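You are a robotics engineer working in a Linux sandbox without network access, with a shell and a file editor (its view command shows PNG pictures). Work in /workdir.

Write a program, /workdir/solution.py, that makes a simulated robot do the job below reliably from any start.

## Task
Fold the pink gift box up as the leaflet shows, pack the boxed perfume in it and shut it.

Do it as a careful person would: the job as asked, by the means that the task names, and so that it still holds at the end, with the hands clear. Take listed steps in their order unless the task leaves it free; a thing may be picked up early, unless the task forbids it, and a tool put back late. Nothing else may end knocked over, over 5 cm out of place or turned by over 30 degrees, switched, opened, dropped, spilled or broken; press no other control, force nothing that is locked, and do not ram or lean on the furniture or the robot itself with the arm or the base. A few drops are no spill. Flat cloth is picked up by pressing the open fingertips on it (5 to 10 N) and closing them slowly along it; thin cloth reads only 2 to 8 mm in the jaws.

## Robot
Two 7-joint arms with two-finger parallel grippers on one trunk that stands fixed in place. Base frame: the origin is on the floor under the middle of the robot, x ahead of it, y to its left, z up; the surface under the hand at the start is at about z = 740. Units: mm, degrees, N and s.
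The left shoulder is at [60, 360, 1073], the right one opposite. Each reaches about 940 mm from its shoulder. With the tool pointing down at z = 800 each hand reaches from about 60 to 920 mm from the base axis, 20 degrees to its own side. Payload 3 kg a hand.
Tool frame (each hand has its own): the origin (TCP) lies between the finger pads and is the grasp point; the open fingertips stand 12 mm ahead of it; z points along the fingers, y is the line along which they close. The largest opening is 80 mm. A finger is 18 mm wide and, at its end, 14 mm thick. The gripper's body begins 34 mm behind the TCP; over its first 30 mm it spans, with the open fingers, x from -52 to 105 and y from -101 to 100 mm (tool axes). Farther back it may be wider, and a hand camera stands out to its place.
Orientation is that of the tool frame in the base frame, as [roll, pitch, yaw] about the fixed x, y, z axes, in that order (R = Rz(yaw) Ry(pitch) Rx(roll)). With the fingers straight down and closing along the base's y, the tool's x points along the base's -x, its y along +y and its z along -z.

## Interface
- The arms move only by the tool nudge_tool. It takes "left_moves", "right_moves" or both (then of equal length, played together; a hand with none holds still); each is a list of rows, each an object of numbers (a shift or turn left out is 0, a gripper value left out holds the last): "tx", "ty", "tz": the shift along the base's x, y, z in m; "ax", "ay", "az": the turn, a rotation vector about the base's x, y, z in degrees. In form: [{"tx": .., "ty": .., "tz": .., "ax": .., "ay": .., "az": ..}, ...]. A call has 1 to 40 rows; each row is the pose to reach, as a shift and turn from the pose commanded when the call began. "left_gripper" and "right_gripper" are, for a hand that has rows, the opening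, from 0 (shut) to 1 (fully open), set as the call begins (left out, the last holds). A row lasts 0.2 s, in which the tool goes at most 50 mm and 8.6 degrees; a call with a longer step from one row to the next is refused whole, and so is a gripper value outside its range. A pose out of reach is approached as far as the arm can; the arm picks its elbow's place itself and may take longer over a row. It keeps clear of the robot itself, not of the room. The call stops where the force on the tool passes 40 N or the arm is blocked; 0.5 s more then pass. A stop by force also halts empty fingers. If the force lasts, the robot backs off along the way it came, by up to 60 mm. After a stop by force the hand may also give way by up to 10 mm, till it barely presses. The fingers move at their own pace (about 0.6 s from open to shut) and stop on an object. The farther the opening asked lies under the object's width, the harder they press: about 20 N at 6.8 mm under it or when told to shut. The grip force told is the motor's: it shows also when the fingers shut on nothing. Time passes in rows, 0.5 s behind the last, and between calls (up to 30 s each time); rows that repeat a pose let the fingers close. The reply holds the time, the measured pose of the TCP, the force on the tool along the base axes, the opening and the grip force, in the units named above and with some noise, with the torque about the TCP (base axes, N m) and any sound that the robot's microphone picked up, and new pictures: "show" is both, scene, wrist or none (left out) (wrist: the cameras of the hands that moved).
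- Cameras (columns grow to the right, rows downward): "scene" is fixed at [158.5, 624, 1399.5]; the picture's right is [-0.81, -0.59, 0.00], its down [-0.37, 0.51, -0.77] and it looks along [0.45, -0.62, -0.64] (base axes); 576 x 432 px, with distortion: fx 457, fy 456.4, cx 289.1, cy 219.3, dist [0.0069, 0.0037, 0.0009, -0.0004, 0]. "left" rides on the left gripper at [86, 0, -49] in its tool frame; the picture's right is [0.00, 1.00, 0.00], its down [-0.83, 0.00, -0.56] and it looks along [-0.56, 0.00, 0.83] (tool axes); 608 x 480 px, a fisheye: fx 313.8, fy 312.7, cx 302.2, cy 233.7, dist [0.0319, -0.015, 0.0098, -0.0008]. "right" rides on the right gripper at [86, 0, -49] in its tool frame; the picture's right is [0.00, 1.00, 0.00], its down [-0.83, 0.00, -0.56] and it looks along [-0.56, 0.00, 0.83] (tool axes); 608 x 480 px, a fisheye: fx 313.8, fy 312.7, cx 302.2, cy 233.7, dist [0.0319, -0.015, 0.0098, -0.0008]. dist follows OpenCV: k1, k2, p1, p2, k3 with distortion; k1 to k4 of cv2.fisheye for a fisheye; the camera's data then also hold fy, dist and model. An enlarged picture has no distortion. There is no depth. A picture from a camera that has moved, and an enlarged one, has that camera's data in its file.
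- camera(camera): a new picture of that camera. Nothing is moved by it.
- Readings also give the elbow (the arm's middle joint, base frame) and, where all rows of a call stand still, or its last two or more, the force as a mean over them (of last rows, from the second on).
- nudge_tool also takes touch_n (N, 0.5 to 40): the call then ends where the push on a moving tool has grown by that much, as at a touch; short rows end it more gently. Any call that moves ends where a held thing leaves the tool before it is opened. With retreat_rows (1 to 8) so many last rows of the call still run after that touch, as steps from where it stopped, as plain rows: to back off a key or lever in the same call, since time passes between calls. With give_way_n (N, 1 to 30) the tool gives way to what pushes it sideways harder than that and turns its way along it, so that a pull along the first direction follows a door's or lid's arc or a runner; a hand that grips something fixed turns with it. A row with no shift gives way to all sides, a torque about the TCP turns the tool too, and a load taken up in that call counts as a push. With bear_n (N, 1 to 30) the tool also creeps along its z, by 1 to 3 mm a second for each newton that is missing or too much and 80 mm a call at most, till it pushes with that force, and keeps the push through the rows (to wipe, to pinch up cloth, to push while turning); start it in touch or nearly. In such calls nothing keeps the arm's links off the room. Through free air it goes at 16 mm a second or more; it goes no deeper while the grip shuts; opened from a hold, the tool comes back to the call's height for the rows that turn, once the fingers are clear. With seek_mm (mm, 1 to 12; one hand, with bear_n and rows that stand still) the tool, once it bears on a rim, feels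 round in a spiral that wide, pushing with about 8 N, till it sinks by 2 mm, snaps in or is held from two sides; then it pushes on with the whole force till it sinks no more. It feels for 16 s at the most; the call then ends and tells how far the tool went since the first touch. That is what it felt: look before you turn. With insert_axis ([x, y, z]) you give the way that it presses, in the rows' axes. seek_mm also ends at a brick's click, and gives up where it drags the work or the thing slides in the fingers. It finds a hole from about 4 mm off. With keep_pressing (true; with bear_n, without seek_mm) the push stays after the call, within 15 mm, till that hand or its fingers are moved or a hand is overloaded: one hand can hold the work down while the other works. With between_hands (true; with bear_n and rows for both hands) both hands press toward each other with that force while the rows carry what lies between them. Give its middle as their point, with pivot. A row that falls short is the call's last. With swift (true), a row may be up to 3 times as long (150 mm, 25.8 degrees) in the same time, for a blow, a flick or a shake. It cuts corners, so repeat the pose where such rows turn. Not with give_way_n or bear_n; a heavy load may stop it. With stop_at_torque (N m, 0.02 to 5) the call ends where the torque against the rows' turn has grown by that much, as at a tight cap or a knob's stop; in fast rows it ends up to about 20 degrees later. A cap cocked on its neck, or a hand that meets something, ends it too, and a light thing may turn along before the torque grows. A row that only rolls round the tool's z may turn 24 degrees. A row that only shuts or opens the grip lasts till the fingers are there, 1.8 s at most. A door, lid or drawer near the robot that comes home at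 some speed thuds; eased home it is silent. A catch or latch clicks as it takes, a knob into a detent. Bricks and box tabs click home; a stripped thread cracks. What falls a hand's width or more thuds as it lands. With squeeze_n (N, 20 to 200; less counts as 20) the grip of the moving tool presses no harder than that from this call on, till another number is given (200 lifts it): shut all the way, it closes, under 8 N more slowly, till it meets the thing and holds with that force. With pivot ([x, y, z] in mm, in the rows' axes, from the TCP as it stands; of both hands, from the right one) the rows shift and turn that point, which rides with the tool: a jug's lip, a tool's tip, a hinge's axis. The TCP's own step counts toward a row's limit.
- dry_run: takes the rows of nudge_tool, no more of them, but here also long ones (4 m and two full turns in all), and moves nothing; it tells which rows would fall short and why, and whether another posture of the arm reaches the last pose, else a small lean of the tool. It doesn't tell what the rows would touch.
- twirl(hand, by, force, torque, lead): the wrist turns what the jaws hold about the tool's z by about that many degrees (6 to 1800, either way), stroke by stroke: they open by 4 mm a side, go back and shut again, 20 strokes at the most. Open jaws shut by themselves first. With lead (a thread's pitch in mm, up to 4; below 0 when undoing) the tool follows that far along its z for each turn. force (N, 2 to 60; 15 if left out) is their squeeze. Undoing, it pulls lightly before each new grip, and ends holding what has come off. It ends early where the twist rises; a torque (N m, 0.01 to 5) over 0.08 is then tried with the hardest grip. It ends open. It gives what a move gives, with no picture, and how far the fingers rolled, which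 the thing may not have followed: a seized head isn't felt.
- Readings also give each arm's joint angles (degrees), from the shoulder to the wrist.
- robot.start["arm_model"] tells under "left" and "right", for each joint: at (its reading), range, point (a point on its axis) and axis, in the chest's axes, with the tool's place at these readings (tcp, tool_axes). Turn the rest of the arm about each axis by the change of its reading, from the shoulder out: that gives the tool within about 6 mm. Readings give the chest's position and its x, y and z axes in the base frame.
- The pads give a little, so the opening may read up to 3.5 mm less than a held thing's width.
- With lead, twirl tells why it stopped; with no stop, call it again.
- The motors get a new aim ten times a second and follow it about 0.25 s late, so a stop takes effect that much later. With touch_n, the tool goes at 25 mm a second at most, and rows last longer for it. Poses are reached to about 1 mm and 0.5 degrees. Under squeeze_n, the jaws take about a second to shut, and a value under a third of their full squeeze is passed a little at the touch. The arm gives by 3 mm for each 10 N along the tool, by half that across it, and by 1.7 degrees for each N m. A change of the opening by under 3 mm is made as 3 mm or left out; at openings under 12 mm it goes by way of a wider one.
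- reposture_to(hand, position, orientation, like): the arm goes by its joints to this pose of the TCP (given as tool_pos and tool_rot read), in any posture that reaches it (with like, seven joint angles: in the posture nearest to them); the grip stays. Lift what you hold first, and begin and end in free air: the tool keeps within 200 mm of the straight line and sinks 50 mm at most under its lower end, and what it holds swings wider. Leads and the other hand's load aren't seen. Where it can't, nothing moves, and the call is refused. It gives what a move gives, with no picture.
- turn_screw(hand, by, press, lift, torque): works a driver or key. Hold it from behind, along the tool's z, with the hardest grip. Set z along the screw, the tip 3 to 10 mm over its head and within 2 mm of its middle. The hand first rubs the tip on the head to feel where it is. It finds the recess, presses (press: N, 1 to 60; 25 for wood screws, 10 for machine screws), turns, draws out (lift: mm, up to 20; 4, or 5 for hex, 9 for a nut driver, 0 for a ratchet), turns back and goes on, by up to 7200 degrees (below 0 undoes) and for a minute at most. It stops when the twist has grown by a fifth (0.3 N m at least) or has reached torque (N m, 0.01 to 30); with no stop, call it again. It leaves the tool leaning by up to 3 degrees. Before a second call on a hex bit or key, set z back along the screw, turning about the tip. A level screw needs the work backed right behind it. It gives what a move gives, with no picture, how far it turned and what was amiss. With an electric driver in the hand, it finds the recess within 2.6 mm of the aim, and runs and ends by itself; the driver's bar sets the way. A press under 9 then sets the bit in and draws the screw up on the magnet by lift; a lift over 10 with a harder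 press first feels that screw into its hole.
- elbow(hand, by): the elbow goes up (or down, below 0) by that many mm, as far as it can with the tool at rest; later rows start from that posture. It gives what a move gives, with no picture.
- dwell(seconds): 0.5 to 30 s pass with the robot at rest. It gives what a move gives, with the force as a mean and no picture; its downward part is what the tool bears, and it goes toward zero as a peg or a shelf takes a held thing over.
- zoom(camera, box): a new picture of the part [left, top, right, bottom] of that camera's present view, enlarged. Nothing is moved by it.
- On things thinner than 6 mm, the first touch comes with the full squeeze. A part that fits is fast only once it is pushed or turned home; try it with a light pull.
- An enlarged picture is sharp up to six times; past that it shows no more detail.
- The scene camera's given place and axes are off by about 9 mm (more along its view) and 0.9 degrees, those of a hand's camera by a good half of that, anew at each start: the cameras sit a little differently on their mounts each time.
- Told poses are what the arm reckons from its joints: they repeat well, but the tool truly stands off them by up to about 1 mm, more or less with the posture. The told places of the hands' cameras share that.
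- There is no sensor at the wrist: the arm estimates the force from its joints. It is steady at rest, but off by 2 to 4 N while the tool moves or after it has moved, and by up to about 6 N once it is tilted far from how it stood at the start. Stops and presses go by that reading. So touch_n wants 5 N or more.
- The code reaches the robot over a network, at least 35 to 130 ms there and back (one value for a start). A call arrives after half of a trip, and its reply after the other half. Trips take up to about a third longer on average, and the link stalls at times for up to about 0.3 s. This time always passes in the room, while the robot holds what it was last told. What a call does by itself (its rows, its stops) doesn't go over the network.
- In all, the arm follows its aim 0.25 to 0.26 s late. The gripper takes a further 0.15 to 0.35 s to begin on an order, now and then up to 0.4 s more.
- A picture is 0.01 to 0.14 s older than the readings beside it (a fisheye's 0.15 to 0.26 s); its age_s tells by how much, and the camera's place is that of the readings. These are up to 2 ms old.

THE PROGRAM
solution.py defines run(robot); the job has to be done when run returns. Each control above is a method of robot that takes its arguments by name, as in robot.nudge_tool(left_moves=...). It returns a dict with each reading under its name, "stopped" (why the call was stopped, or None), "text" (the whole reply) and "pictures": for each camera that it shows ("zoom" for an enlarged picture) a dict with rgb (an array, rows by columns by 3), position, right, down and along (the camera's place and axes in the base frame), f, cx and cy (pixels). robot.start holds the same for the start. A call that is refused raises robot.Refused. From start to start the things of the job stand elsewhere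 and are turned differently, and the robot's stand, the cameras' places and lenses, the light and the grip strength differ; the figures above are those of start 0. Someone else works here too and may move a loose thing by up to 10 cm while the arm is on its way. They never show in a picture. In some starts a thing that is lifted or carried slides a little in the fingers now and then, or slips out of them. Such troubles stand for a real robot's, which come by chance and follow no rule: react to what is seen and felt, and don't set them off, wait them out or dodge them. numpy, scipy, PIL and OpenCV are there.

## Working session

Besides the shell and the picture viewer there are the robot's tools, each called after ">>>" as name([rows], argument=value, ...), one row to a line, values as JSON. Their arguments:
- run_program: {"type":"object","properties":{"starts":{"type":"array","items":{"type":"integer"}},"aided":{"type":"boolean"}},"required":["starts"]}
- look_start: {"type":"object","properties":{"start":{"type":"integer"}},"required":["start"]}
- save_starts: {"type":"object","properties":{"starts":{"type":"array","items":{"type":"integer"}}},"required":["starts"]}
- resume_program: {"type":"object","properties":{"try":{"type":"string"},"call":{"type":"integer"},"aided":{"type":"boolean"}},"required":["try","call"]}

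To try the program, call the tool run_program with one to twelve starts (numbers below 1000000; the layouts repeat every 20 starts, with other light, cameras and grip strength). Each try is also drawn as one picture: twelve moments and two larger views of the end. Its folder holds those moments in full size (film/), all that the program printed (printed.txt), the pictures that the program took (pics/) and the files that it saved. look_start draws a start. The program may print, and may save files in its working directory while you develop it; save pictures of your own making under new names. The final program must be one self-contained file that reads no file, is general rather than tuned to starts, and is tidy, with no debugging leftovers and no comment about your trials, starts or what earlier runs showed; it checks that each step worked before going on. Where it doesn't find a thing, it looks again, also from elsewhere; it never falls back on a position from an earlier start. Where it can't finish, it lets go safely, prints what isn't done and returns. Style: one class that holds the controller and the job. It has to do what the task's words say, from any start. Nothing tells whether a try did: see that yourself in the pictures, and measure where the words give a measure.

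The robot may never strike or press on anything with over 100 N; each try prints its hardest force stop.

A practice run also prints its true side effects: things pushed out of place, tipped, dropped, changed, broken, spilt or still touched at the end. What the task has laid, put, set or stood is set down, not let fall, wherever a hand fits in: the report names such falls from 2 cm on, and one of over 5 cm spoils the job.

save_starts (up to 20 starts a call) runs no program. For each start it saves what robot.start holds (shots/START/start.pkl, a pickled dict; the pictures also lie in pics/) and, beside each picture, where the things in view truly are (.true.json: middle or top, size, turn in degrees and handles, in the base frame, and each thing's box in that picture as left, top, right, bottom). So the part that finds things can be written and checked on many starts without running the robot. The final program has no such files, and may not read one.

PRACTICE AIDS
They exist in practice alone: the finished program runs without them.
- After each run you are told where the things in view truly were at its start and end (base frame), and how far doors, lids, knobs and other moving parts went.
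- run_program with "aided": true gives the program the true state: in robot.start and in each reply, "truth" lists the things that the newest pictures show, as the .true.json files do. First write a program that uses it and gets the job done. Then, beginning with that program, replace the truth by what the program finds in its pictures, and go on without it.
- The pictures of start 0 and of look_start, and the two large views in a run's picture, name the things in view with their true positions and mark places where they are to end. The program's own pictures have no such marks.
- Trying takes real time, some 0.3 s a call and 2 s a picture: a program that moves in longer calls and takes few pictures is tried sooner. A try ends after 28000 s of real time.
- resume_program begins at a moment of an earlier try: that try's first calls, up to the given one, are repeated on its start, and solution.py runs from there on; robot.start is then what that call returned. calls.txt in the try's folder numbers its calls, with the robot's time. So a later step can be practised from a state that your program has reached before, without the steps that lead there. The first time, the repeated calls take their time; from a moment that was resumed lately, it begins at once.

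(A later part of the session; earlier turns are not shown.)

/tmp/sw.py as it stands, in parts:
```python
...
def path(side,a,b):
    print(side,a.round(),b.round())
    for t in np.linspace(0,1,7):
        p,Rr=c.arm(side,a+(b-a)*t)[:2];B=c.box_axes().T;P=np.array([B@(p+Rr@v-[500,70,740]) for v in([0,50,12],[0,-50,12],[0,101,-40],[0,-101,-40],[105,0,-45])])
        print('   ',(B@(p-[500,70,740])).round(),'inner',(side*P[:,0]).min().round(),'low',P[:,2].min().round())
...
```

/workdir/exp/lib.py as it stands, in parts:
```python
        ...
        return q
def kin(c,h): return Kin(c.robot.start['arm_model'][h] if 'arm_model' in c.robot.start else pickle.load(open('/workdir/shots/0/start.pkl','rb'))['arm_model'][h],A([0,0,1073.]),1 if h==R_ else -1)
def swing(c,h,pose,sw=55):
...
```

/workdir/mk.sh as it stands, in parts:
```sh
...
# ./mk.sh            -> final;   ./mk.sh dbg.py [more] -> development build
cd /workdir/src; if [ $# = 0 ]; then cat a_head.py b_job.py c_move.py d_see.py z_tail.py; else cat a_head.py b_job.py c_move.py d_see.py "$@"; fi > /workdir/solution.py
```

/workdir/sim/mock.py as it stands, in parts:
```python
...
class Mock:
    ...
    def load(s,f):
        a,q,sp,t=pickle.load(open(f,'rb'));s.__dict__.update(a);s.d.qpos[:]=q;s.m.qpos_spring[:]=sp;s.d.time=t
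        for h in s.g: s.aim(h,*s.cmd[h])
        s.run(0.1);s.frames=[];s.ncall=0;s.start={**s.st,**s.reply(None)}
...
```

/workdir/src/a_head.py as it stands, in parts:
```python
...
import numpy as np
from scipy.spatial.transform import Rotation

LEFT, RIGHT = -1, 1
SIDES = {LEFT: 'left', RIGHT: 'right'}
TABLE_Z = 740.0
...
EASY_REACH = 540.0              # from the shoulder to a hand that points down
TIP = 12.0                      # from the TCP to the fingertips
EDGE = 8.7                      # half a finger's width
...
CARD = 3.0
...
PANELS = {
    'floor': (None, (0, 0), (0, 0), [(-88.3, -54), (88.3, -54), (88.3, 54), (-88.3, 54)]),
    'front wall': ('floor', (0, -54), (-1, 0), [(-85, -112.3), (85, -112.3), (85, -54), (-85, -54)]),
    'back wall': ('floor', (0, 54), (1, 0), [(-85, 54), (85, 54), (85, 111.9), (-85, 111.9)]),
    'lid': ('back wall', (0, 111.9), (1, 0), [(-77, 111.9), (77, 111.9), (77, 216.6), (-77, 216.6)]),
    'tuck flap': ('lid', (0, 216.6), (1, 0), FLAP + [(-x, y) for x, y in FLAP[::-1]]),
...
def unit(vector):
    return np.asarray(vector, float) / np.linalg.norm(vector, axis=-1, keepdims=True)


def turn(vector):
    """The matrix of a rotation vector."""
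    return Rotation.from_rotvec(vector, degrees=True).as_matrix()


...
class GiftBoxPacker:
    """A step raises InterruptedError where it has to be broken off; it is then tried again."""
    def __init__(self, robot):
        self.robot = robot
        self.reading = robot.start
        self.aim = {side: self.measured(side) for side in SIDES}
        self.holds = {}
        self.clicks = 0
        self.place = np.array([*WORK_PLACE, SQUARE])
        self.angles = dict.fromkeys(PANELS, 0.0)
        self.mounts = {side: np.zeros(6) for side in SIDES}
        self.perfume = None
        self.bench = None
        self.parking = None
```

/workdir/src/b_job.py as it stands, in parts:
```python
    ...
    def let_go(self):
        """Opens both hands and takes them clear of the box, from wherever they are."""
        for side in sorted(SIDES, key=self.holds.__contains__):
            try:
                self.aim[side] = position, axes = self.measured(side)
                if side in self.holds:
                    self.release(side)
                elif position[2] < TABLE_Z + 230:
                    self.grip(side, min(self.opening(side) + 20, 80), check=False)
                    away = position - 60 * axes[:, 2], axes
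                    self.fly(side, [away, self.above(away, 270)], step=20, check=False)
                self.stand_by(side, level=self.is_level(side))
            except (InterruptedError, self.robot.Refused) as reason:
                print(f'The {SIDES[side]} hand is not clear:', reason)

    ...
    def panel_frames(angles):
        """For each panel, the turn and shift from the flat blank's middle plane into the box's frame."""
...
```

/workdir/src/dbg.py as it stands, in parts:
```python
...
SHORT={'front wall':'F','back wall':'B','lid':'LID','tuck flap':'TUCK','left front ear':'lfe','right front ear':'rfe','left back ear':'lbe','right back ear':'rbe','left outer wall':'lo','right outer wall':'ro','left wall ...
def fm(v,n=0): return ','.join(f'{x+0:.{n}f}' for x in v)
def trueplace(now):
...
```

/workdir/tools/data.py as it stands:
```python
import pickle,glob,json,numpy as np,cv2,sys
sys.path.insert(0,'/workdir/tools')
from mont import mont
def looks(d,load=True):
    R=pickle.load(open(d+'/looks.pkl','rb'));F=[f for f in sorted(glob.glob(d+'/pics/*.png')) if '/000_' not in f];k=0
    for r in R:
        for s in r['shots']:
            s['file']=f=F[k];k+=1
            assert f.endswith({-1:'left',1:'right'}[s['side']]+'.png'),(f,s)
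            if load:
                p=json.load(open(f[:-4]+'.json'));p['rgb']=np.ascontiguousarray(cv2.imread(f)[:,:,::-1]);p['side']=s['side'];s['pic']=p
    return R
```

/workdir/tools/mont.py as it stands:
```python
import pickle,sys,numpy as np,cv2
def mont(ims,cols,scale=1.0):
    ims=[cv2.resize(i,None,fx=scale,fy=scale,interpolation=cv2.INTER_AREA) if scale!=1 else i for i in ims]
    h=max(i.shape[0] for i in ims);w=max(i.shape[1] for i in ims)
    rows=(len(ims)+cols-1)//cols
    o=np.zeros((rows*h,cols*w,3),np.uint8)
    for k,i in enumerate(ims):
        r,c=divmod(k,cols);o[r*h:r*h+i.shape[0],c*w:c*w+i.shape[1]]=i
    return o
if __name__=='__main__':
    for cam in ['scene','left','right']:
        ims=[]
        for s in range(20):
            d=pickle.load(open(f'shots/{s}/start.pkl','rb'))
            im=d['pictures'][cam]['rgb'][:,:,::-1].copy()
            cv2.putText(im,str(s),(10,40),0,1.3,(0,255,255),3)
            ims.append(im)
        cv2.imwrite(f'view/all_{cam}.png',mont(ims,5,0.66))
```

View /workdir/view/a.png

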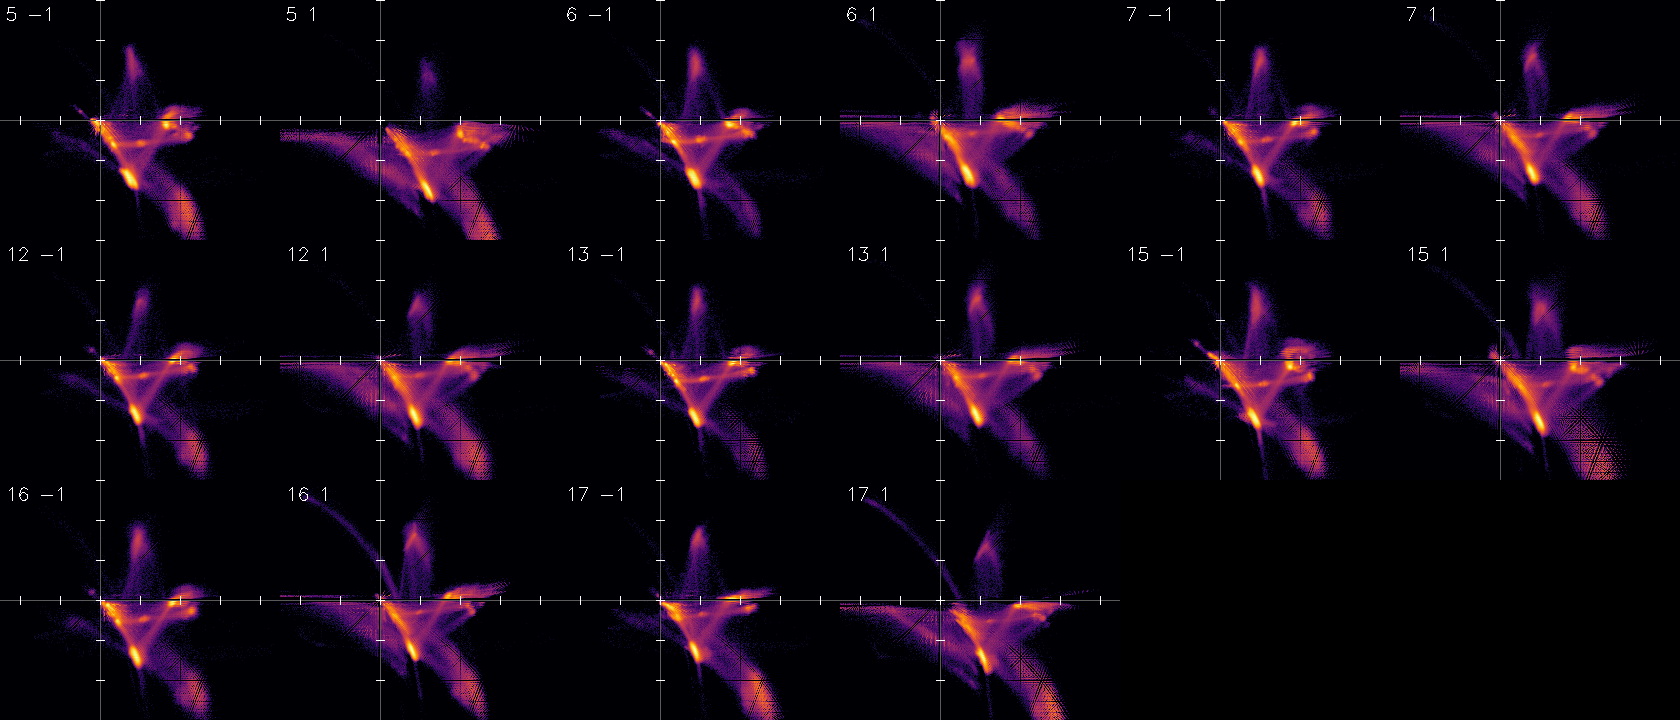

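View /workdir/view/b.png

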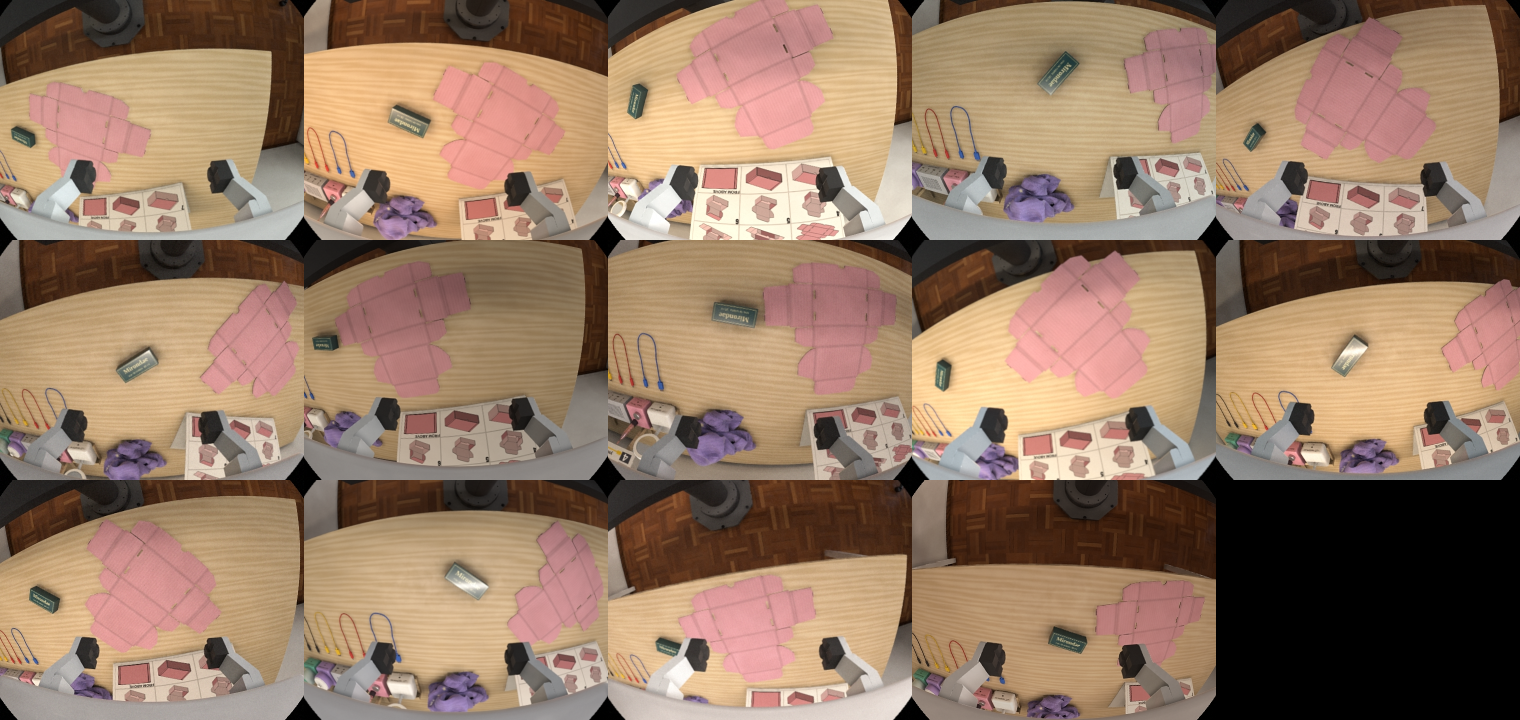

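```bash
cd /workdir && cat > src/e_fit.py <<'EOF'

    # ------------------------------------------------------------------ matching models to pictures

    @staticmethod
    def prepare(picture, side):
        """Adds maps of the colours that matter, with the colour cast taken out by the table's wood."""
        smooth = cv2.GaussianBlur(picture['rgb'].astype(np.float32), (0, 0), 0.9) + 8
        red, blue = (np.log(smooth[..., index] / smooth[..., 1]) for index in (0, 2))
        table = (blue < -0.17) & (red > 0.03) & (red < 0.33)
        cast = [np.median(red[table]) - 0.18, 0, np.median(blue[table]) + 0.28] if table.mean() > 0.03 else [0, 0, 0]
        smooth, red, blue = smooth / np.exp(cast), red - cast[0], blue - cast[2]
        pink = np.clip((red + 0.65 * blue - 0.11) / 0.12, 0, 1) * (blue > -0.22) * (blue < 0.17)
        wood = (blue < -0.17) & (blue > -0.42) & (abs(red + 0.65 * blue) < 0.09)
        lit = smooth.max(axis=2) > 16
        return dict(picture, side=side, tone=np.log(smooth), wood=wood * 1.0, card=pink - wood,
                    carton=np.clip(-20 * red, 0, 1) * lit * (blue < 0.15) - wood - pink,
                    card_edge=smooth @ [0.78, -1.41, 0.63], carton_edge=smooth @ [-1, 0.6, 0.4])

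    @staticmethod
    def sample(image, pixels):
        if image.ndim == 3:
            return np.stack([GiftBoxPacker.sample(layer, pixels) for layer in np.moveaxis(image, 2, 0)], -1)
        return map_coordinates(image, [pixels[..., 1], pixels[..., 0]], order=1)

    def camera(self, picture, mount=None):
        """The camera's place and axes, corrected for how it sits on its mount."""
        mount = self.mounts[picture['side']] if mount is None else mount
        axes = np.transpose([picture['right'], picture['down'], picture['along']])
        return picture['position'] + axes @ mount[:3], axes @ turn(mount[3:])

    def project(self, picture, points, mount=None):
        eye, axes = self.camera(picture, mount)
        x, y, z = np.moveaxis((points - eye) @ axes, -1, 0)
        off_axis = np.arctan2(np.hypot(x, y), z).clip(1e-9, 1.6)
        scale = off_axis * np.polyval([*picture['dist'][::-1], 1], off_axis ** 2) / (np.hypot(x, y) + 1e-9)
        return np.stack([picture['cx'] + picture['f'] * scale * x, picture['cy'] + picture['fy'] * scale * y], -1)

    def trace(self, picture, outline, values, mount=None):
        """A model's outline in a picture: its pixels, their outward normals and which of them show."""
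        points, outward_ways, shown = outline(values, self.camera(picture, mount)[0])
        pixels = self.project(picture, points, mount)
        normals = unit(self.project(picture, points + outward_ways, mount) - pixels + 1e-9)
        framed = np.all((pixels > 8) & (pixels < np.subtract(picture['wood'].shape[::-1], 9)), axis=1)
        return pixels, normals, shown & framed

    def find_edges(self, picture, thing, pixels, normals, reach):
        """How far along each normal the thing's colour ends, and how clearly (0 to 1)."""
        steps = np.arange(-reach - 3, reach + 3.1, 0.5)
        lines = pixels[:, None] + steps[:, None] * normals[:, None]
        shade, kind = self.sample(picture[f'{thing}_edge'], lines), self.sample(picture[thing], lines)
        inside = kind[:, :-12] > (0.5 if thing == 'card' else -0.5)
        fall = (shade[:, 4:-8] - shade[:, 8:-4]).clip(0)
        best = np.argmax(fall * inside * np.exp(-0.5 * (steps[6:-6] / reach) ** 2), axis=1).clip(1, fall.shape[1] - 2)
        index = np.arange(len(best))
        before, peak, after = (fall[index, best + shift] for shift in (-1, 0, 1))
        offsets = steps[best + 6] + ((after - before) / (4 * (2 * peak - before - after).clip(1e-3))).clip(-0.5, 0.5)
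        share = peak / np.maximum(abs(shade[index, best]), abs(shade[index, best + 12])).clip(12)
        return offsets, np.clip((share - 0.2) / 0.25, 0, 1) * inside[index, best] * (peak >= np.maximum(before, after))

    def fit(self, pictures, thing, outline, guess, spreads, reaches, calibrate=False):
        """Draws a model's outline on to the pictures' edges. Returns its values and the share of it that was found."""
        def traced(picture, values):
            mount = values[-12:].reshape(2, 6)[int(picture['side'] == RIGHT)]
            return self.trace(picture, outline, values[:-12], mount)

        values = np.r_[guess, self.mounts[LEFT], self.mounts[RIGHT]]
        likely = np.r_[guess, np.zeros(12)]
        spreads = np.r_[spreads, np.tile(MOUNT_SPREADS, 2) * calibrate]
        free = np.flatnonzero(spreads)
        for reach in reaches:
            rows = []
            for picture in pictures:
                pixels, normals, shown = traced(picture, values)
                slopes = [np.sum((traced(picture, values + nudge)[0] - pixels) * normals, axis=1)[shown] / 0.01
                          for nudge in 0.01 * np.eye(len(values))[free]]
                rows.append(np.c_[(*self.find_edges(picture, thing, pixels[shown], normals[shown], reach), *slopes)])
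            offsets, clarity, *slopes = np.vstack(rows).T
            slopes, change = np.array(slopes), np.zeros(len(free))
            for tolerance in np.linspace(reach / 2, reach / 5, 6):
                weights = clarity / (1 + ((offsets - change @ slopes) / tolerance) ** 2) ** 2 / (1 + reach / 4) ** 2
                change = np.linalg.solve(weights * slopes @ slopes.T + np.diag(spreads[free] ** -2),
                                         weights * slopes @ offsets + (likely - values)[free] / spreads[free] ** 2)
            values[free] += change
        self.mounts = dict(zip(SIDES, values[-12:].reshape(2, 6)))
        self.last = offsets - change @ slopes, clarity
        return values[:-12], np.sum(clarity * (abs(offsets - change @ slopes) < 1.5)) / max(len(offsets), 30)

    @staticmethod
    def chart_blank():
        """A map of the flat blank's panels, and points along their edges: place, normal, panel, panel beyond."""
        chart = np.full((2 * CHART, 2 * CHART), len(PANELS), np.uint8)
        edges = []
        for index, (_, _, _, outline) in enumerate(PANELS.values()):
            corners = np.array(outline, float)
            cv2.fillPoly(chart, [np.round(corners + CHART).astype(np.int32)], index)
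            for start, end in zip(corners, np.roll(corners, -1, axis=0)):
                count = max(round(np.linalg.norm(end - start) / 6), 1)
                along = unit(end - start)
                edges += [(*(start + (end - start) * (part + 0.5) / count), along[1], -along[0], index)
                          for part in range(count)]
        points, normals, own = np.split(np.array(edges), [2, 4], axis=1)
        own = own[:, 0].astype(int)
        beyond = chart[tuple(np.round(points + 1.2 * normals + CHART).astype(int).T[::-1])]
        return chart, points, normals, own, np.where(beyond < len(PANELS), beyond, own)

    def panel_poses(self, values, resting):
        """Each panel's turn and shift from the flat blank into the base frame, `resting` lying on the table."""
        frames = self.panel_frames(dict(zip(PANELS, values[3:])))
        axes, shifts = (np.array([frames[name][part] for name in PANELS]) for part in (0, 1))
        spin = turn([0, 0, values[2]]) @ frames[resting][0].T
        return spin @ axes, (shifts - frames[resting][1]) @ spin.T + [*values[:2], TABLE_Z + CARD / 2]

    def box_outline(self, values, eye, resting='floor'):
        """Points on the edges where the card ends as seen from `eye`, their outward ways and which are in sight."""
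        chart, flat, normals, own, beyond = self.blank
        axes, shifts = self.panel_poses(values, resting)
        eyes = np.einsum('pji,pj->pi', axes, eye - shifts)
        facing = np.sign(eyes[:, 2])
        points = np.einsum('nij,nj->ni', axes[own, :, :2], flat) + shifts[own]
        along = np.einsum('nij,nj->ni', axes[own, :, :2], normals[:, ::-1] * [-1, 1])
        rays, up = unit(points - eye), axes[own, :, 2] * facing[own, None]
        ways = unit(np.cross(rays, along)) * facing[own, None]
        points += CARD / 2 * np.where((own == beyond)[:, None], up, ways)
        local = (points - shifts[:, None]) @ axes
        part = local[..., 2:] / (local[..., 2:] - eyes[:, None, 2:] + 1e-9)
        x, y, _ = np.round(local + part * (eyes[:, None] - local) + CHART).clip(0, 2 * CHART - 1).astype(int).T
        panels = np.arange(len(PANELS))
        covered = (chart[y, x] == panels) & (abs(part[..., 0].T - 0.5) < 0.5)
        covered &= (own[:, None] != panels) & (beyond[:, None] != panels)
        ends = (own == beyond) | (facing[own] != facing[beyond])
        return points, ways, ends & ~covered.any(axis=1) & (np.sum(up * rays, axis=1) < -0.07)

    def likeness(self, pictures, outline, values, gap):
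        """Counts the points of the box's outline where the pictures show an edge, less those where they show none."""
        total = 0.0
        for picture in pictures:
            pixels, normals, shown = self.trace(picture, outline, values)
            inside, outside = (pixels[shown] + way * gap * normals[shown] for way in (-1, 1))
            contrast = np.linalg.norm(self.sample(picture['tone'], inside) - self.sample(picture['tone'], outside), axis=1)
            kind = self.sample(picture['card'], inside)
            total += np.sum(kind * np.where(kind > 0, np.clip(contrast / (0.2 + gap / 50), 0, 1) - 0.5, 0.7))
        return total

    def search(self, pictures, thing, points, middle, reach, turns):
        """The place (x, y, yaw) within reach of `middle` where most of a body's points show its colour."""
        steps = np.arange(-reach, reach + 1, 6 + reach / 30)
        shifts = np.stack(np.meshgrid(middle[0] + steps, middle[1] + steps, 0), -1).reshape(-1, 1, 3)
        scores = np.array([sum(self.sample(picture[thing], self.project(picture, points @ turn([0, 0, yaw]).T + shifts))
                               for picture in pictures).mean(axis=1) for yaw in turns])
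        best_turn, best_shift = np.unravel_index(scores.argmax(), scores.shape)
        return np.array([*shifts[best_shift, 0, :2], turns[best_turn]])

    def search_box(self, pictures, values, reach, turns, resting='floor'):
        _, flat, normals, own, _ = (part[::6] for part in self.blank)
        axes, shifts = self.panel_poses(np.r_[0, 0, 0, values[3:]], resting)
        points = np.einsum('nij,nj->ni', axes[own, :, :2], flat - 4 * normals) + shifts[own]
        return np.r_[self.search(pictures, 'card', points, values, reach, values[2] + turns), values[3:]]

    def match_box(self, pictures, values, folds, resting='floor'):
        """Fits the box's place and angles; `folds` gives the creases that may stand anywhere in a range."""
        outline = partial(self.box_outline, resting=resting)
        guess = values.copy()
        for gap, reaches in ((7, (16, 10, 6)), (2.5, (5, 3, 3))):
            for names, (low, high) in folds.items():
                chosen = np.r_[[False] * 3, np.isin(list(PANELS), names)]
                values = max((np.where(chosen, angle, values) for angle in np.arange(low + 0.01, high + 1, gap * 0.6)),
                             key=lambda tried: self.likeness(pictures, outline, tried, gap) - abs(tried - guess)[chosen].max() / 40)
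            firm = np.isin(values, (0, 90))
            spreads = np.r_[15, 15, 6, 0, np.where(firm, 1, 5)[4:]]
            fitted, share = self.fit(pictures, 'card', outline, values, spreads, reaches)
            values = np.where(firm, values, fitted)
        return values, share
EOF
python - <<'EOF'
p='/workdir/src/a_head.py';s=open(p).read()
s=s.replace("from scipy.spatial","from scipy.ndimage import map_coordinates\nfrom scipy.spatial")
s=s.replace("TIP = 12.0 ","MOUNT_SPREADS = (4, 4, 5, 0.5, 0.5, 0.5)\nCHART = 280                     # half the width of a map that holds the flat blank\nTIP = 12.0 ")
s=s.replace("        self.perfume = None\n","        self.blank = self.chart_blank()\n        self.perfume = None\n")
open(p,'w').write(s)
EOF
cat > tools/off.py <<'EOF'
import sys,time,types;sys.path.insert(0,'/workdir/tools')
from data import *
np.set_printoptions(precision=1,suppress=True,linewidth=200)
exec(compile(''.join(open('/workdir/src/'+f).read() for f in('a_head.py','b_job.py','c_move.py','d_see.py','e_fit.py','dbg.py')),'sol','exec'))
def packer():
    return GiftBoxPacker(types.SimpleNamespace(start=pickle.load(open('/workdir/shots/0/start.pkl','rb'))))
def pics(c,r): return [c.prepare(s['pic'],s['side']) for s in r['shots']]
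def show(c,p,outline,v,thing='card',k=2,crop=True,label=''):
    px,n,sh=c.trace(p,outline,v);px,n=px[sh],n[sh];o,cl=c.find_edges(p,thing,px,n,3)
    im=cv2.resize(p['rgb'][:,:,::-1],None,fx=k,fy=k,interpolation=cv2.INTER_CUBIC)
    for a,b,e,w in zip(px,n,o,cl):
        A=tuple(((a+.5)*k*8-4).astype(int).tolist())
        cv2.circle(im,A,10,(0,255,0) if w>.5 and abs(e)<1.5 else (255,0,0),-1,cv2.LINE_AA,3)
        if w>.5: cv2.line(im,A,tuple(((a+b*e*6+.5)*k*8-4).astype(int).tolist()),(0,255,255),1,cv2.LINE_AA,3)
    if crop and len(px):
        lo=np.maximum(px.min(0)-20,0).astype(int)*k;hi=(px.max(0)+20).astype(int)*k;im=im[lo[1]:hi[1],lo[0]:hi[0]].copy()
    cv2.putText(im,label,(4,20),0,0.7,(255,255,255),2);return im
def calib(c,r):
    P=pics(c,r);v=np.r_[500,130,-90,np.zeros(17)]
    v=c.search_box(P[:2],v,240,np.arange(-180,180,10.))
    sp=np.r_[30,30,10,np.zeros(17)]
    v,q=c.fit(P[:2],'card',c.box_outline,v,sp,(16,10))
    v,q=c.fit(P,'card',c.box_outline,v,sp,(20,14,8,5,3,3),True);return v,q,P
RUNS=sorted(glob.glob('/workdir/runs/043_*'))+['/workdir/runs/041_start1','/workdir/runs/041_start9']
EOF
cat > /tmp/t1.py <<'EOF'
exec(open('/workdir/tools/off.py').read())
for d in RUNS:
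    r=looks(d)[0];c=packer();t=time.time();v,q,P=calib(c,r);e,w=c.last
    print(d[-7:],v[:3]-trueplace(r['truth']),f'{q:.2f} bias {np.median(e[w>.5]):.2f} mad {np.median(abs(e[w>.5])):.2f} {time.time()-t:.1f}s',c.mounts[-1],c.mounts[1])
cv2.imwrite('/workdir/view/a.png',mont([show(c,p,c.box_outline,v) for p in P[2:]],2))
EOF
python /tmp/t1.py
```

```text
start12 [-0.4  0.5  0.1] 0.55 bias 0.03 mad 0.22 1.7s [ 2.6  2.4  0.  -0.  -0.1  0.1] [ 6.7 -3.3 -0.2  0.   0.4  0.1]
start13 [-0.3 -0.3 -0.1] 0.57 bias 0.03 mad 0.23 1.6s [ 0.9  2.7 -3.9 -0.4 -0.2  0.1] [ 1.5 -7.4  0.9 -0.1 -0.1 -0.1]
start15 [-0.7  0.1 -0.1] 0.49 bias 0.05 mad 0.25 1.5s [-3.8 -0.3  5.7  0.2  0.3  0.2] [ 1.  -0.6 -2.4 -0.5 -0.4  0.7]
start16 [ 0.9 -0.1  0.1] 0.55 bias 0.08 mad 0.27 1.6s [-2.   4.3 -8.8  0.1  0.6 -0.2] [ 5.2  2.7 -5.8  0.3  0.1  0.3]
start17 [ 0.8 -0.3  0.1] 0.51 bias 0.03 mad 0.25 1.6s [-3.5  4.3 -1.8  0.2 -0.2  0.5] [ 0.3  1.5  0.8 -0.1  0.2 -0.7]
_start5 [2.2 0.7 0. ] 0.44 bias 0.02 mad 0.25 1.5s [ 0.7  1.2  3.8 -0.4 -0.3  0.4] [ 6.1 -2.1  3.5  0.1  0.1 -0.3]
_start6 [ 0.3 -0.3 -0.1] 0.57 bias 0.05 mad 0.22 1.6s [ 1.1  0.9  5.8 -0.  -0.3 -0.1] [ 3.4  4.9 -8.2  0.2  0.1  0.3]
_start7 [-0.6  0.4  0.2] 0.54 bias 0.07 mad 0.22 1.6s [-7.1  5.  11.4  0.1  0.1  0.2] [ 8.1  2.5 -3.  -0.2  0.7 -0.4]
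_start1 [-0.8 -0.   0.3] 0.54 bias 0.04 mad 0.20 1.6s [ 0.   4.   4.  -0.2  0.2 -0.4] [-5.  -1.5  0.9 -0.   0.2 -0.5]
_start9 [-0.1 -0.2 -0. ] 0.53 bias 0.04 mad 0.19 1.6s [ 1.6 -1.1 -4.7 -0.1  0.3  0.3] [ 3.   5.  -1.7 -0.3 -0.   0.1]
```

View /workdir/view/a.png

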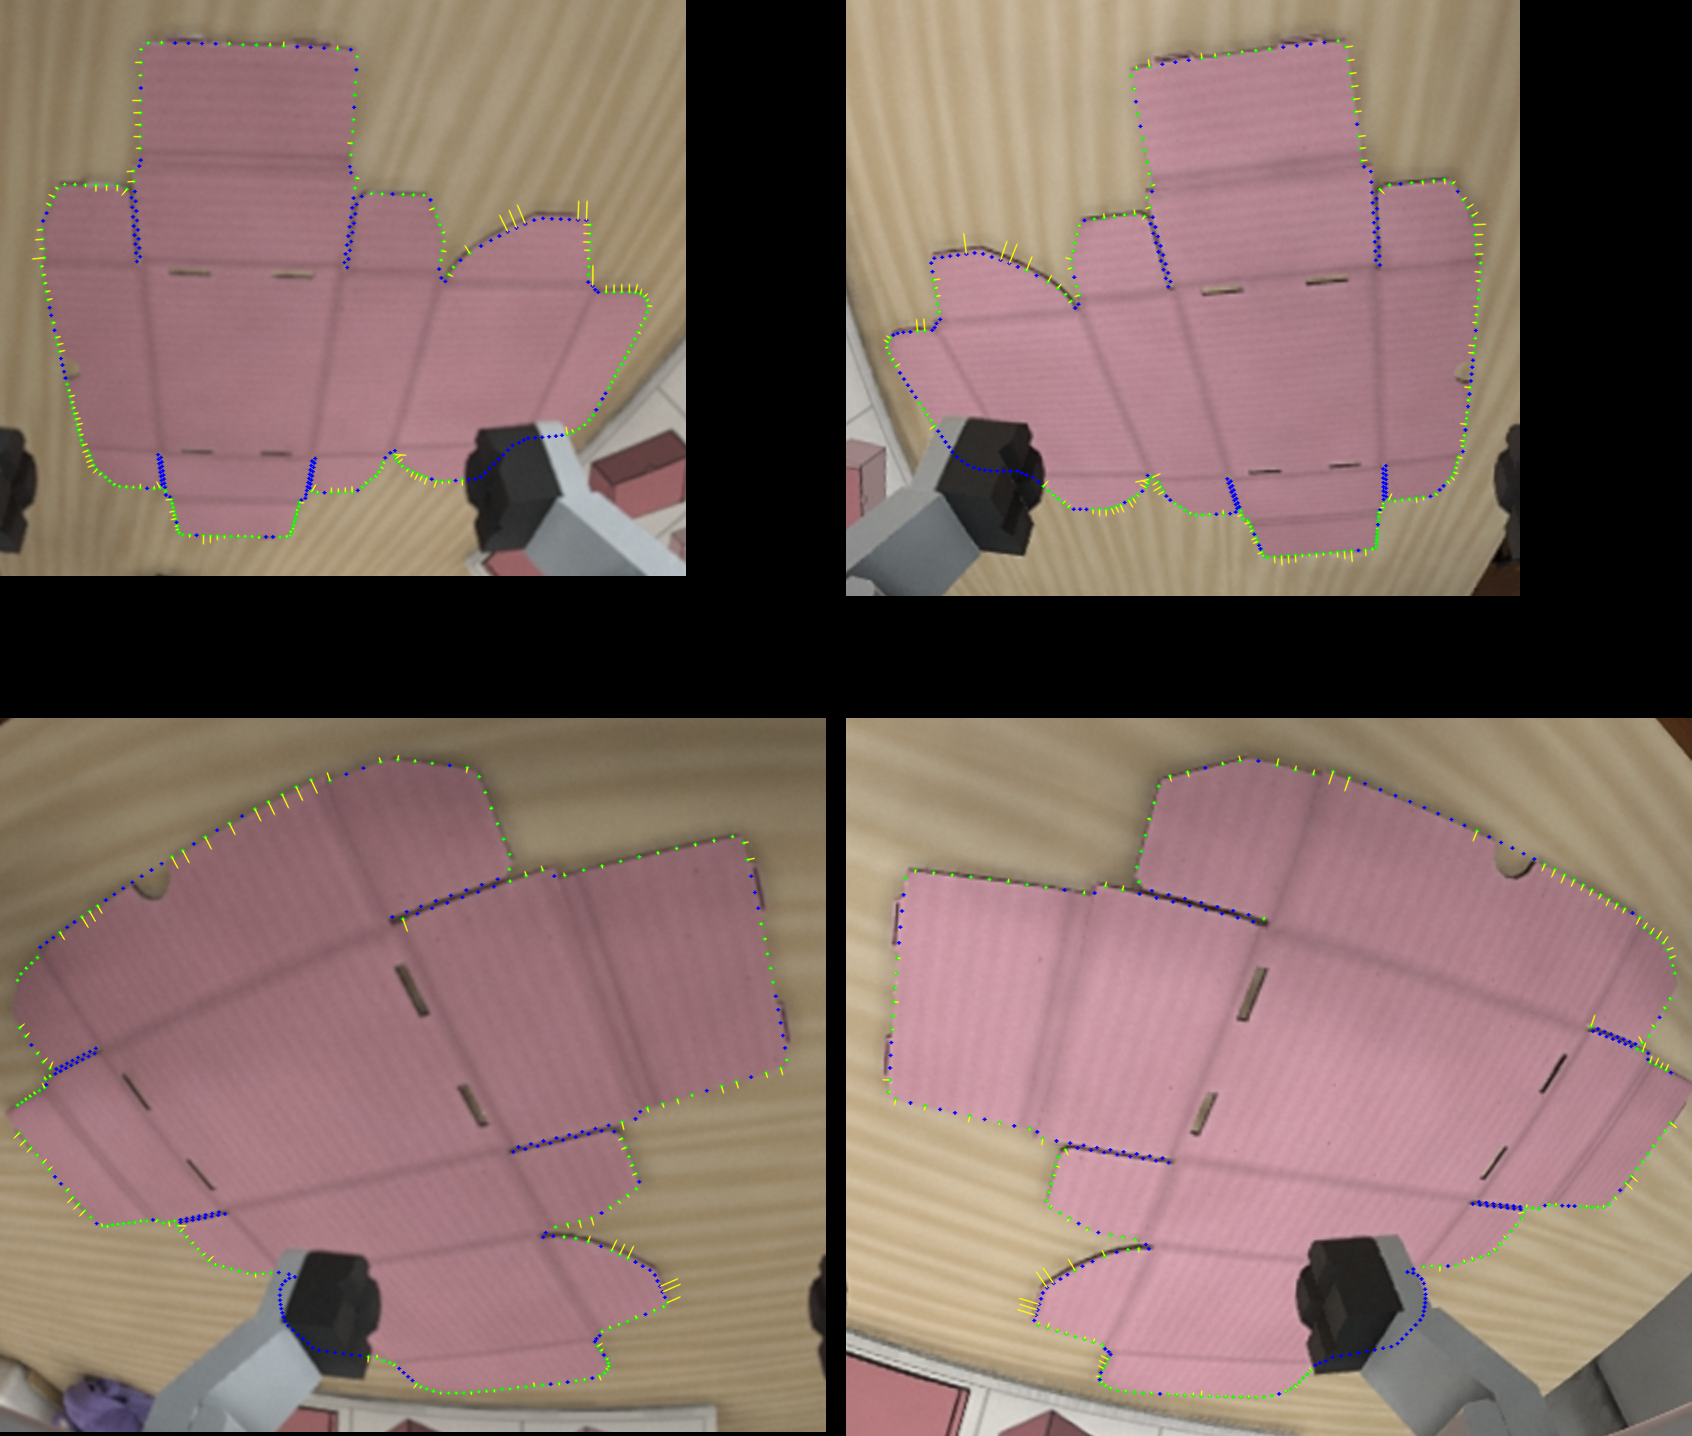

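```bash
cd /workdir && python - <<'EOF'
p='/workdir/src/e_fit.py';s=open(p).read()
s=s.replace("fall = (shade[:, 4:-8] - shade[:, 8:-4]).clip(0)","fall = (shade[:, 3:-9] - shade[:, 9:-3]).clip(0)")
s=s.replace("np.clip((share - 0.2) / 0.25, 0, 1)","np.clip((share - 0.22) / 0.2, 0, 1)")
open(p,'w').write(s)
EOF
cat > tools/ev.py <<'EOF'
exec(open('/workdir/tools/off.py').read())
from multiprocessing import Pool
NAMES=list(PANELS)
def expected(r,i):
    st=r['step'];E={}
    for k in r['folds'] or {}:
        if isinstance(k,tuple): E[k[0]]=89.5;E[k[1:]]=89.5
        elif k=='front wall': E[k]=19 if r['resting']!='floor' else 29 if st.startswith('lift') else 83
        elif k=='back wall': E[k]=46 if st.startswith('lift') else 80
        elif 'ear' in k: E[k]=83
        elif 'wing' in k: E[k]=94
        elif k=='tuck flap': E[k]=73
        elif k=='lid': E[k]=-55 if not st.startswith('shut') else 7 if r['folds'][k][0]<0 else 91
    return E
def one(d):
    R=looks(d);c=packer();calib(c,R[0]);ang=dict.fromkeys(PANELS,0.);out=[];ims={}
    for i,r in enumerate(R):
        if r['kind']!='look': continue
        E=expected(r,i);P=pics(c,r);t=time.time()
        for k,a in E.items():
            for n in np.atleast_1d(k): ang[n]=a
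        if E.get('lid')==91: ang['tuck flap']=88
        folds={k:(-90,95) if k=='lid' else (-5,120) if 'ear' in k or 'wing' in k or 'flap' in k else (0,95) for k in E}
        v=np.r_[r['prior']['place'],list(ang.values())]
        if r['lost']: v=c.search_box(P,v,120,np.arange(-24,25,4.))
        v,q=c.match_box(P,v,folds,r['resting']);ang=dict(zip(PANELS,v[3:]))
        tp=trueplace(r['truth']);e=np.full(3,np.nan) if tp is None else np.r_[turn([0,0,tp[2]])[:2,:2].T@(v[:2]-tp[:2]),v[2]-tp[2]]
        ae={SHORT[n]:(ang[n],r['truth'][n]['now']) for n in SHORT if n in r['truth']}
        asked=[SHORT[n] for k in E for n in np.atleast_1d(k)]
        out.append(dict(d=d,i=i,step=r['step'],sides=[p['side'] for p in P],e=e,q=q,ae=ae,asked=asked,ang={SHORT[n]:ang[n] for n in SHORT},t=time.time()-t))
        for k,p in enumerate(P): cv2.imwrite(f"/tmp/ov/{d.split('/')[-1]}_{i}_{k}.png",show(c,p,partial(c.box_outline,resting=r['resting']),v,label=f'{d[-2:]} {i}'))
        for w in('left','right'):
            if w+' outer wall' in E and ang[w+' outer wall']>83:
                ang.update({f'{w} {n}':90 for n in('outer wall','wall top','inner wall','front ear','back ear')});ang['front wall']=90
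    return out
if __name__=='__main__':
    import os;os.makedirs('/tmp/ov',exist_ok=True)
    A=sum(Pool(2).map(one,RUNS),[]);pickle.dump(A,open('/tmp/ev.pkl','wb'));G={}
    for a in A: G.setdefault((a['step'],tuple(a['sides']),tuple(a['asked'])),[]).append(a)
    for k,g in G.items():
        e=np.array([a['e'] for a in g]);s=''
        for n in SHORT.values():
            x=np.array([a['ae'][n][0]-a['ae'][n][1] for a in g if n in a['ae']])
            if len(x) and (n in k[2] or abs(x).max()>7): s+=f' {n}:{x.min():.0f}..{x.max():.0f}'
        print(k[0][-14:],''.join('LR'[x>0] for x in k[1]),len(g),'m',fm(np.nanmean(e,0),1),'mx',fm(np.nanmax(abs(e),0),1),f"q{min(a['q'] for a in g):.2f}",s)
    print('t',np.mean([a['t'] for a in A]),max(a['t'] for a in A))
EOF
export OMP_NUM_THREADS=1 OPENBLAS_NUM_THREADS=1; time python -W ignore tools/ev.py
```

```text
square_blank LR 29 m -0.2,0.1,0.1 mx 1.6,1.5,0.4 q0.36 
lift_walls L 11 m -2.0,0.5,0.1 mx 4.8,3.4,0.6 q0.47  F:-0..0
lift_walls LR 10 m -0.0,0.1,0.1 mx 0.8,1.9,0.3 q0.42 
_to_work_place LR 23 m 0.1,-0.2,0.0 mx 1.5,2.0,0.6 q0.28 
old_front_wall L 10 m -0.3,-0.5,0.0 mx 1.4,2.2,0.7 q0.42 
old_front_wall L 10 m -2.0,-0.9,-0.3 mx 5.0,2.5,0.8 q0.34  F:-0..11
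fold_back_wall L 10 m -1.8,-0.1,-0.0 mx 2.8,1.4,0.6 q0.30  F:0..11 B:0..1 rbe:4..8
_back_ear(-1,) L 10 m -0.8,-1.0,-0.3 mx 2.2,4.3,1.2 q0.30  F:0..11 B:-1..1 lbe:-1..6 rbe:4..8
front_ear(-1,) L 10 m -0.0,-0.4,-0.1 mx 1.2,2.0,0.5 q0.37  F:0..22 lfe:-1..16 rbe:4..8
d_back_ear(1,) R 10 m 1.1,-2.6,1.0 mx 2.7,5.8,2.1 q0.16  F:-0..22 lfe:-1..16
d_back_ear(1,) R 10 m 1.0,-1.7,0.7 mx 2.9,5.9,2.1 q0.23  F:-0..22 B:-2..1 lfe:-1..16
d_back_ear(1,) R 10 m 0.8,-2.1,0.9 mx 3.4,6.6,2.9 q0.25  F:-0..16 B:-3..1 lfe:0..16 rbe:-2..6
_front_ear(1,) R 10 m 0.2,-0.5,0.3 mx 1.4,5.9,1.9 q0.24  F:-0..16 lfe:1..16 rfe:-2..12
_side_wall(1,) R 10 m -0.4,0.2,-0.1 mx 1.2,2.2,0.3 q0.28  F:-0..17 B:1..1 lfe:1..16 rfe:-2..11
_side_wall(1,) LR 12 m 0.1,-0.3,0.1 mx 1.3,2.1,0.4 q0.33  lfe:-4..16 rfe:-2..10 ro:-51..0 rt:-38..0 ri:-65..-0
_side_wall(1,) R 11 m -0.0,0.1,0.1 mx 2.6,1.7,0.4 q0.23  F:-11..8 lfe:-4..16 rfe:-3..10 ro:-51..0 ri:-65..-65
_side_wall(1,) R 10 m -1.4,0.9,-0.4 mx 3.3,3.4,2.4 q0.22  F:-6..8 lfe:-4..16 rfe:-9..6 ro:-10..0 rt:5..7 ri:2..4
side_wall(-1,) LR 10 m -1.2,-0.1,-0.0 mx 2.6,2.0,0.3 q0.33  lfe:-1..16 rbe:-9..1 rt:1..8
side_wall(-1,) L 10 m 0.2,0.5,0.2 mx 1.1,3.5,1.3 q0.31  F:-0..11 lfe:-1..16 rbe:-9..1 rt:1..8
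side_wall(-1,) L 10 m 0.7,3.0,0.5 mx 2.3,7.2,1.8 q0.26  F:-0..11 lfe:-8..14 rbe:-9..0 lo:-2..6 ro:0..8 lt:-50..6 rt:1..8 li:-51..5
fold_wing(-1,) L 10 m 2.1,1.1,0.3 mx 5.2,4.4,0.9 q0.43  rbe:-9..0 ro:0..10 rt:1..8
fold_wing(1,) R 10 m -1.6,2.9,0.2 mx 3.6,6.1,1.0 q0.30  rt:1..8
fold_wing(1,) R 10 m -1.6,-0.1,0.1 mx 3.9,1.1,0.6 q0.47  rt:1..8 rw:-5..1
fold_flap R 10 m -1.5,2.8,-0.8 mx 2.7,5.8,2.0 q0.29  LID:-3..1 TUCK:-0..47 rfe:-8..6 rt:1..8
pack_perfume R 9 m -1.1,4.2,0.1 mx 2.2,7.2,0.6 q0.40  LID:-6..139 rfe:-8..6 rt:1..8
shut_lid R 10 m -1.1,1.8,0.1 mx 2.3,6.1,0.5 q0.46  LID:-6..-0 TUCK:0..50 rt:1..8 lw:-18..1
shut_lid LR 11 m -0.4,0.5,-0.2 mx 3.3,3.5,0.8 q0.35  LID:-1..9 TUCK:-4..21 rfe:-9..6 rbe:-8..0 rt:2..8
shut_lid LR 2 m 0.5,-0.2,-0.2 mx 0.7,0.7,0.2 q0.45  TUCK:20..20 rfe:-8..-7
shut_lid R 2 m -0.8,0.9,-0.7 mx 1.1,2.2,1.5 q0.42  TUCK:-11..20
lift_walls LR 2 m -0.1,-1.0,0.1 mx 0.1,1.2,0.1 q0.53 
pack_perfume LR 3 m -0.1,-0.3,-0.0 mx 0.3,0.6,0.1 q0.29  TUCK:36..47
pack_perfume R 3 m -1.4,-0.4,0.1 mx 2.5,1.9,0.6 q0.31  TUCK:36..47 rfe:-7..0
_to_work_place L 2 m -0.0,0.1,0.2 mx 0.5,0.2,0.3 q0.43 
t 0.30139009952545165 0.6919348239898682
real	1m16.813s
user	2m10.631s
sys	0m1.118s
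```

```bash
cd /workdir && cat > tools/worst.py <<'EOF'
import sys;sys.path.insert(0,'/workdir/tools')
from data import *
A=pickle.load(open('/tmp/ev.pkl','rb'));ims=[]
for pat in sys.argv[1:]:
    st,key=(pat.split('@')+[None])[:2]
    g=[a for a in A if st in a['step'] and (key in a['ae'] if key else not np.isnan(a['e'][0]))]
    a=max(g,key=lambda a:abs(a['ae'][key][0]-a['ae'][key][1])+(key in a['asked'])*.5 if key else np.hypot(*a['e'][:2]))
    print(a['d'][-7:],a['i'],a['step'],a['e'].round(1),round(a['q'],2),{k:(round(x),round(y)) for k,(x,y) in a['ae'].items() if abs(x-y)>2.5})
    im=cv2.imread(f"/tmp/ov/{a['d'].split('/')[-1]}_{a['i']}_{len(a['sides'])-1}.png");k=520/max(im.shape);ims.append(cv2.resize(im,None,fx=k,fy=k,interpolation=cv2.INTER_CUBIC))
cv2.imwrite('/workdir/view/a.png',mont(ims,3))
EOF
python tools/worst.py fold_front_wall 'back_ear(1' 'side_wall(-1' 'fold_wing(-1' fold_flap pack_perfume
```

```text
_start7 13 fold_front_wall [-5.  -2.  -0.4] 0.36 {'F': (94, 84), 'lfe': (0, -4), 'rfe': (0, -4)}
_start5 17 fold_back_ear(1,) [ 3.4 -6.6  2.9] 0.25 {'F': (88, 73), 'B': (66, 69), 'lfe': (104, 89), 'rfe': (0, -4), 'rbe': (89, 83)}
_start5 25 fold_side_wall(-1,) [-0.9  7.2 -0.5] 0.32 {'lfe': (103, 90), 'lt': (94, 89), 'li': (94, 91)}
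_start5 26 fold_wing(-1,) [5.2 4.4 0.3] 0.47 {}
_start9 32 fold_flap [-1.2  5.8 -0.2] 0.37 {'B': (94, 90), 'LID': (-59, -55), 'TUCK': (120, 74), 'rfe': (82, 90), 'lt': (90, 95), 'rt': (95, 88), 'li': (90, 85), 'lw': (90, 93)}
_start5 34 pack_perfume [-2.2  7.2  0.1] 0.45 {'B': (96, 89), 'LID': (-61, -56), 'lt': (90, 95), 'li': (90, 85)}
```

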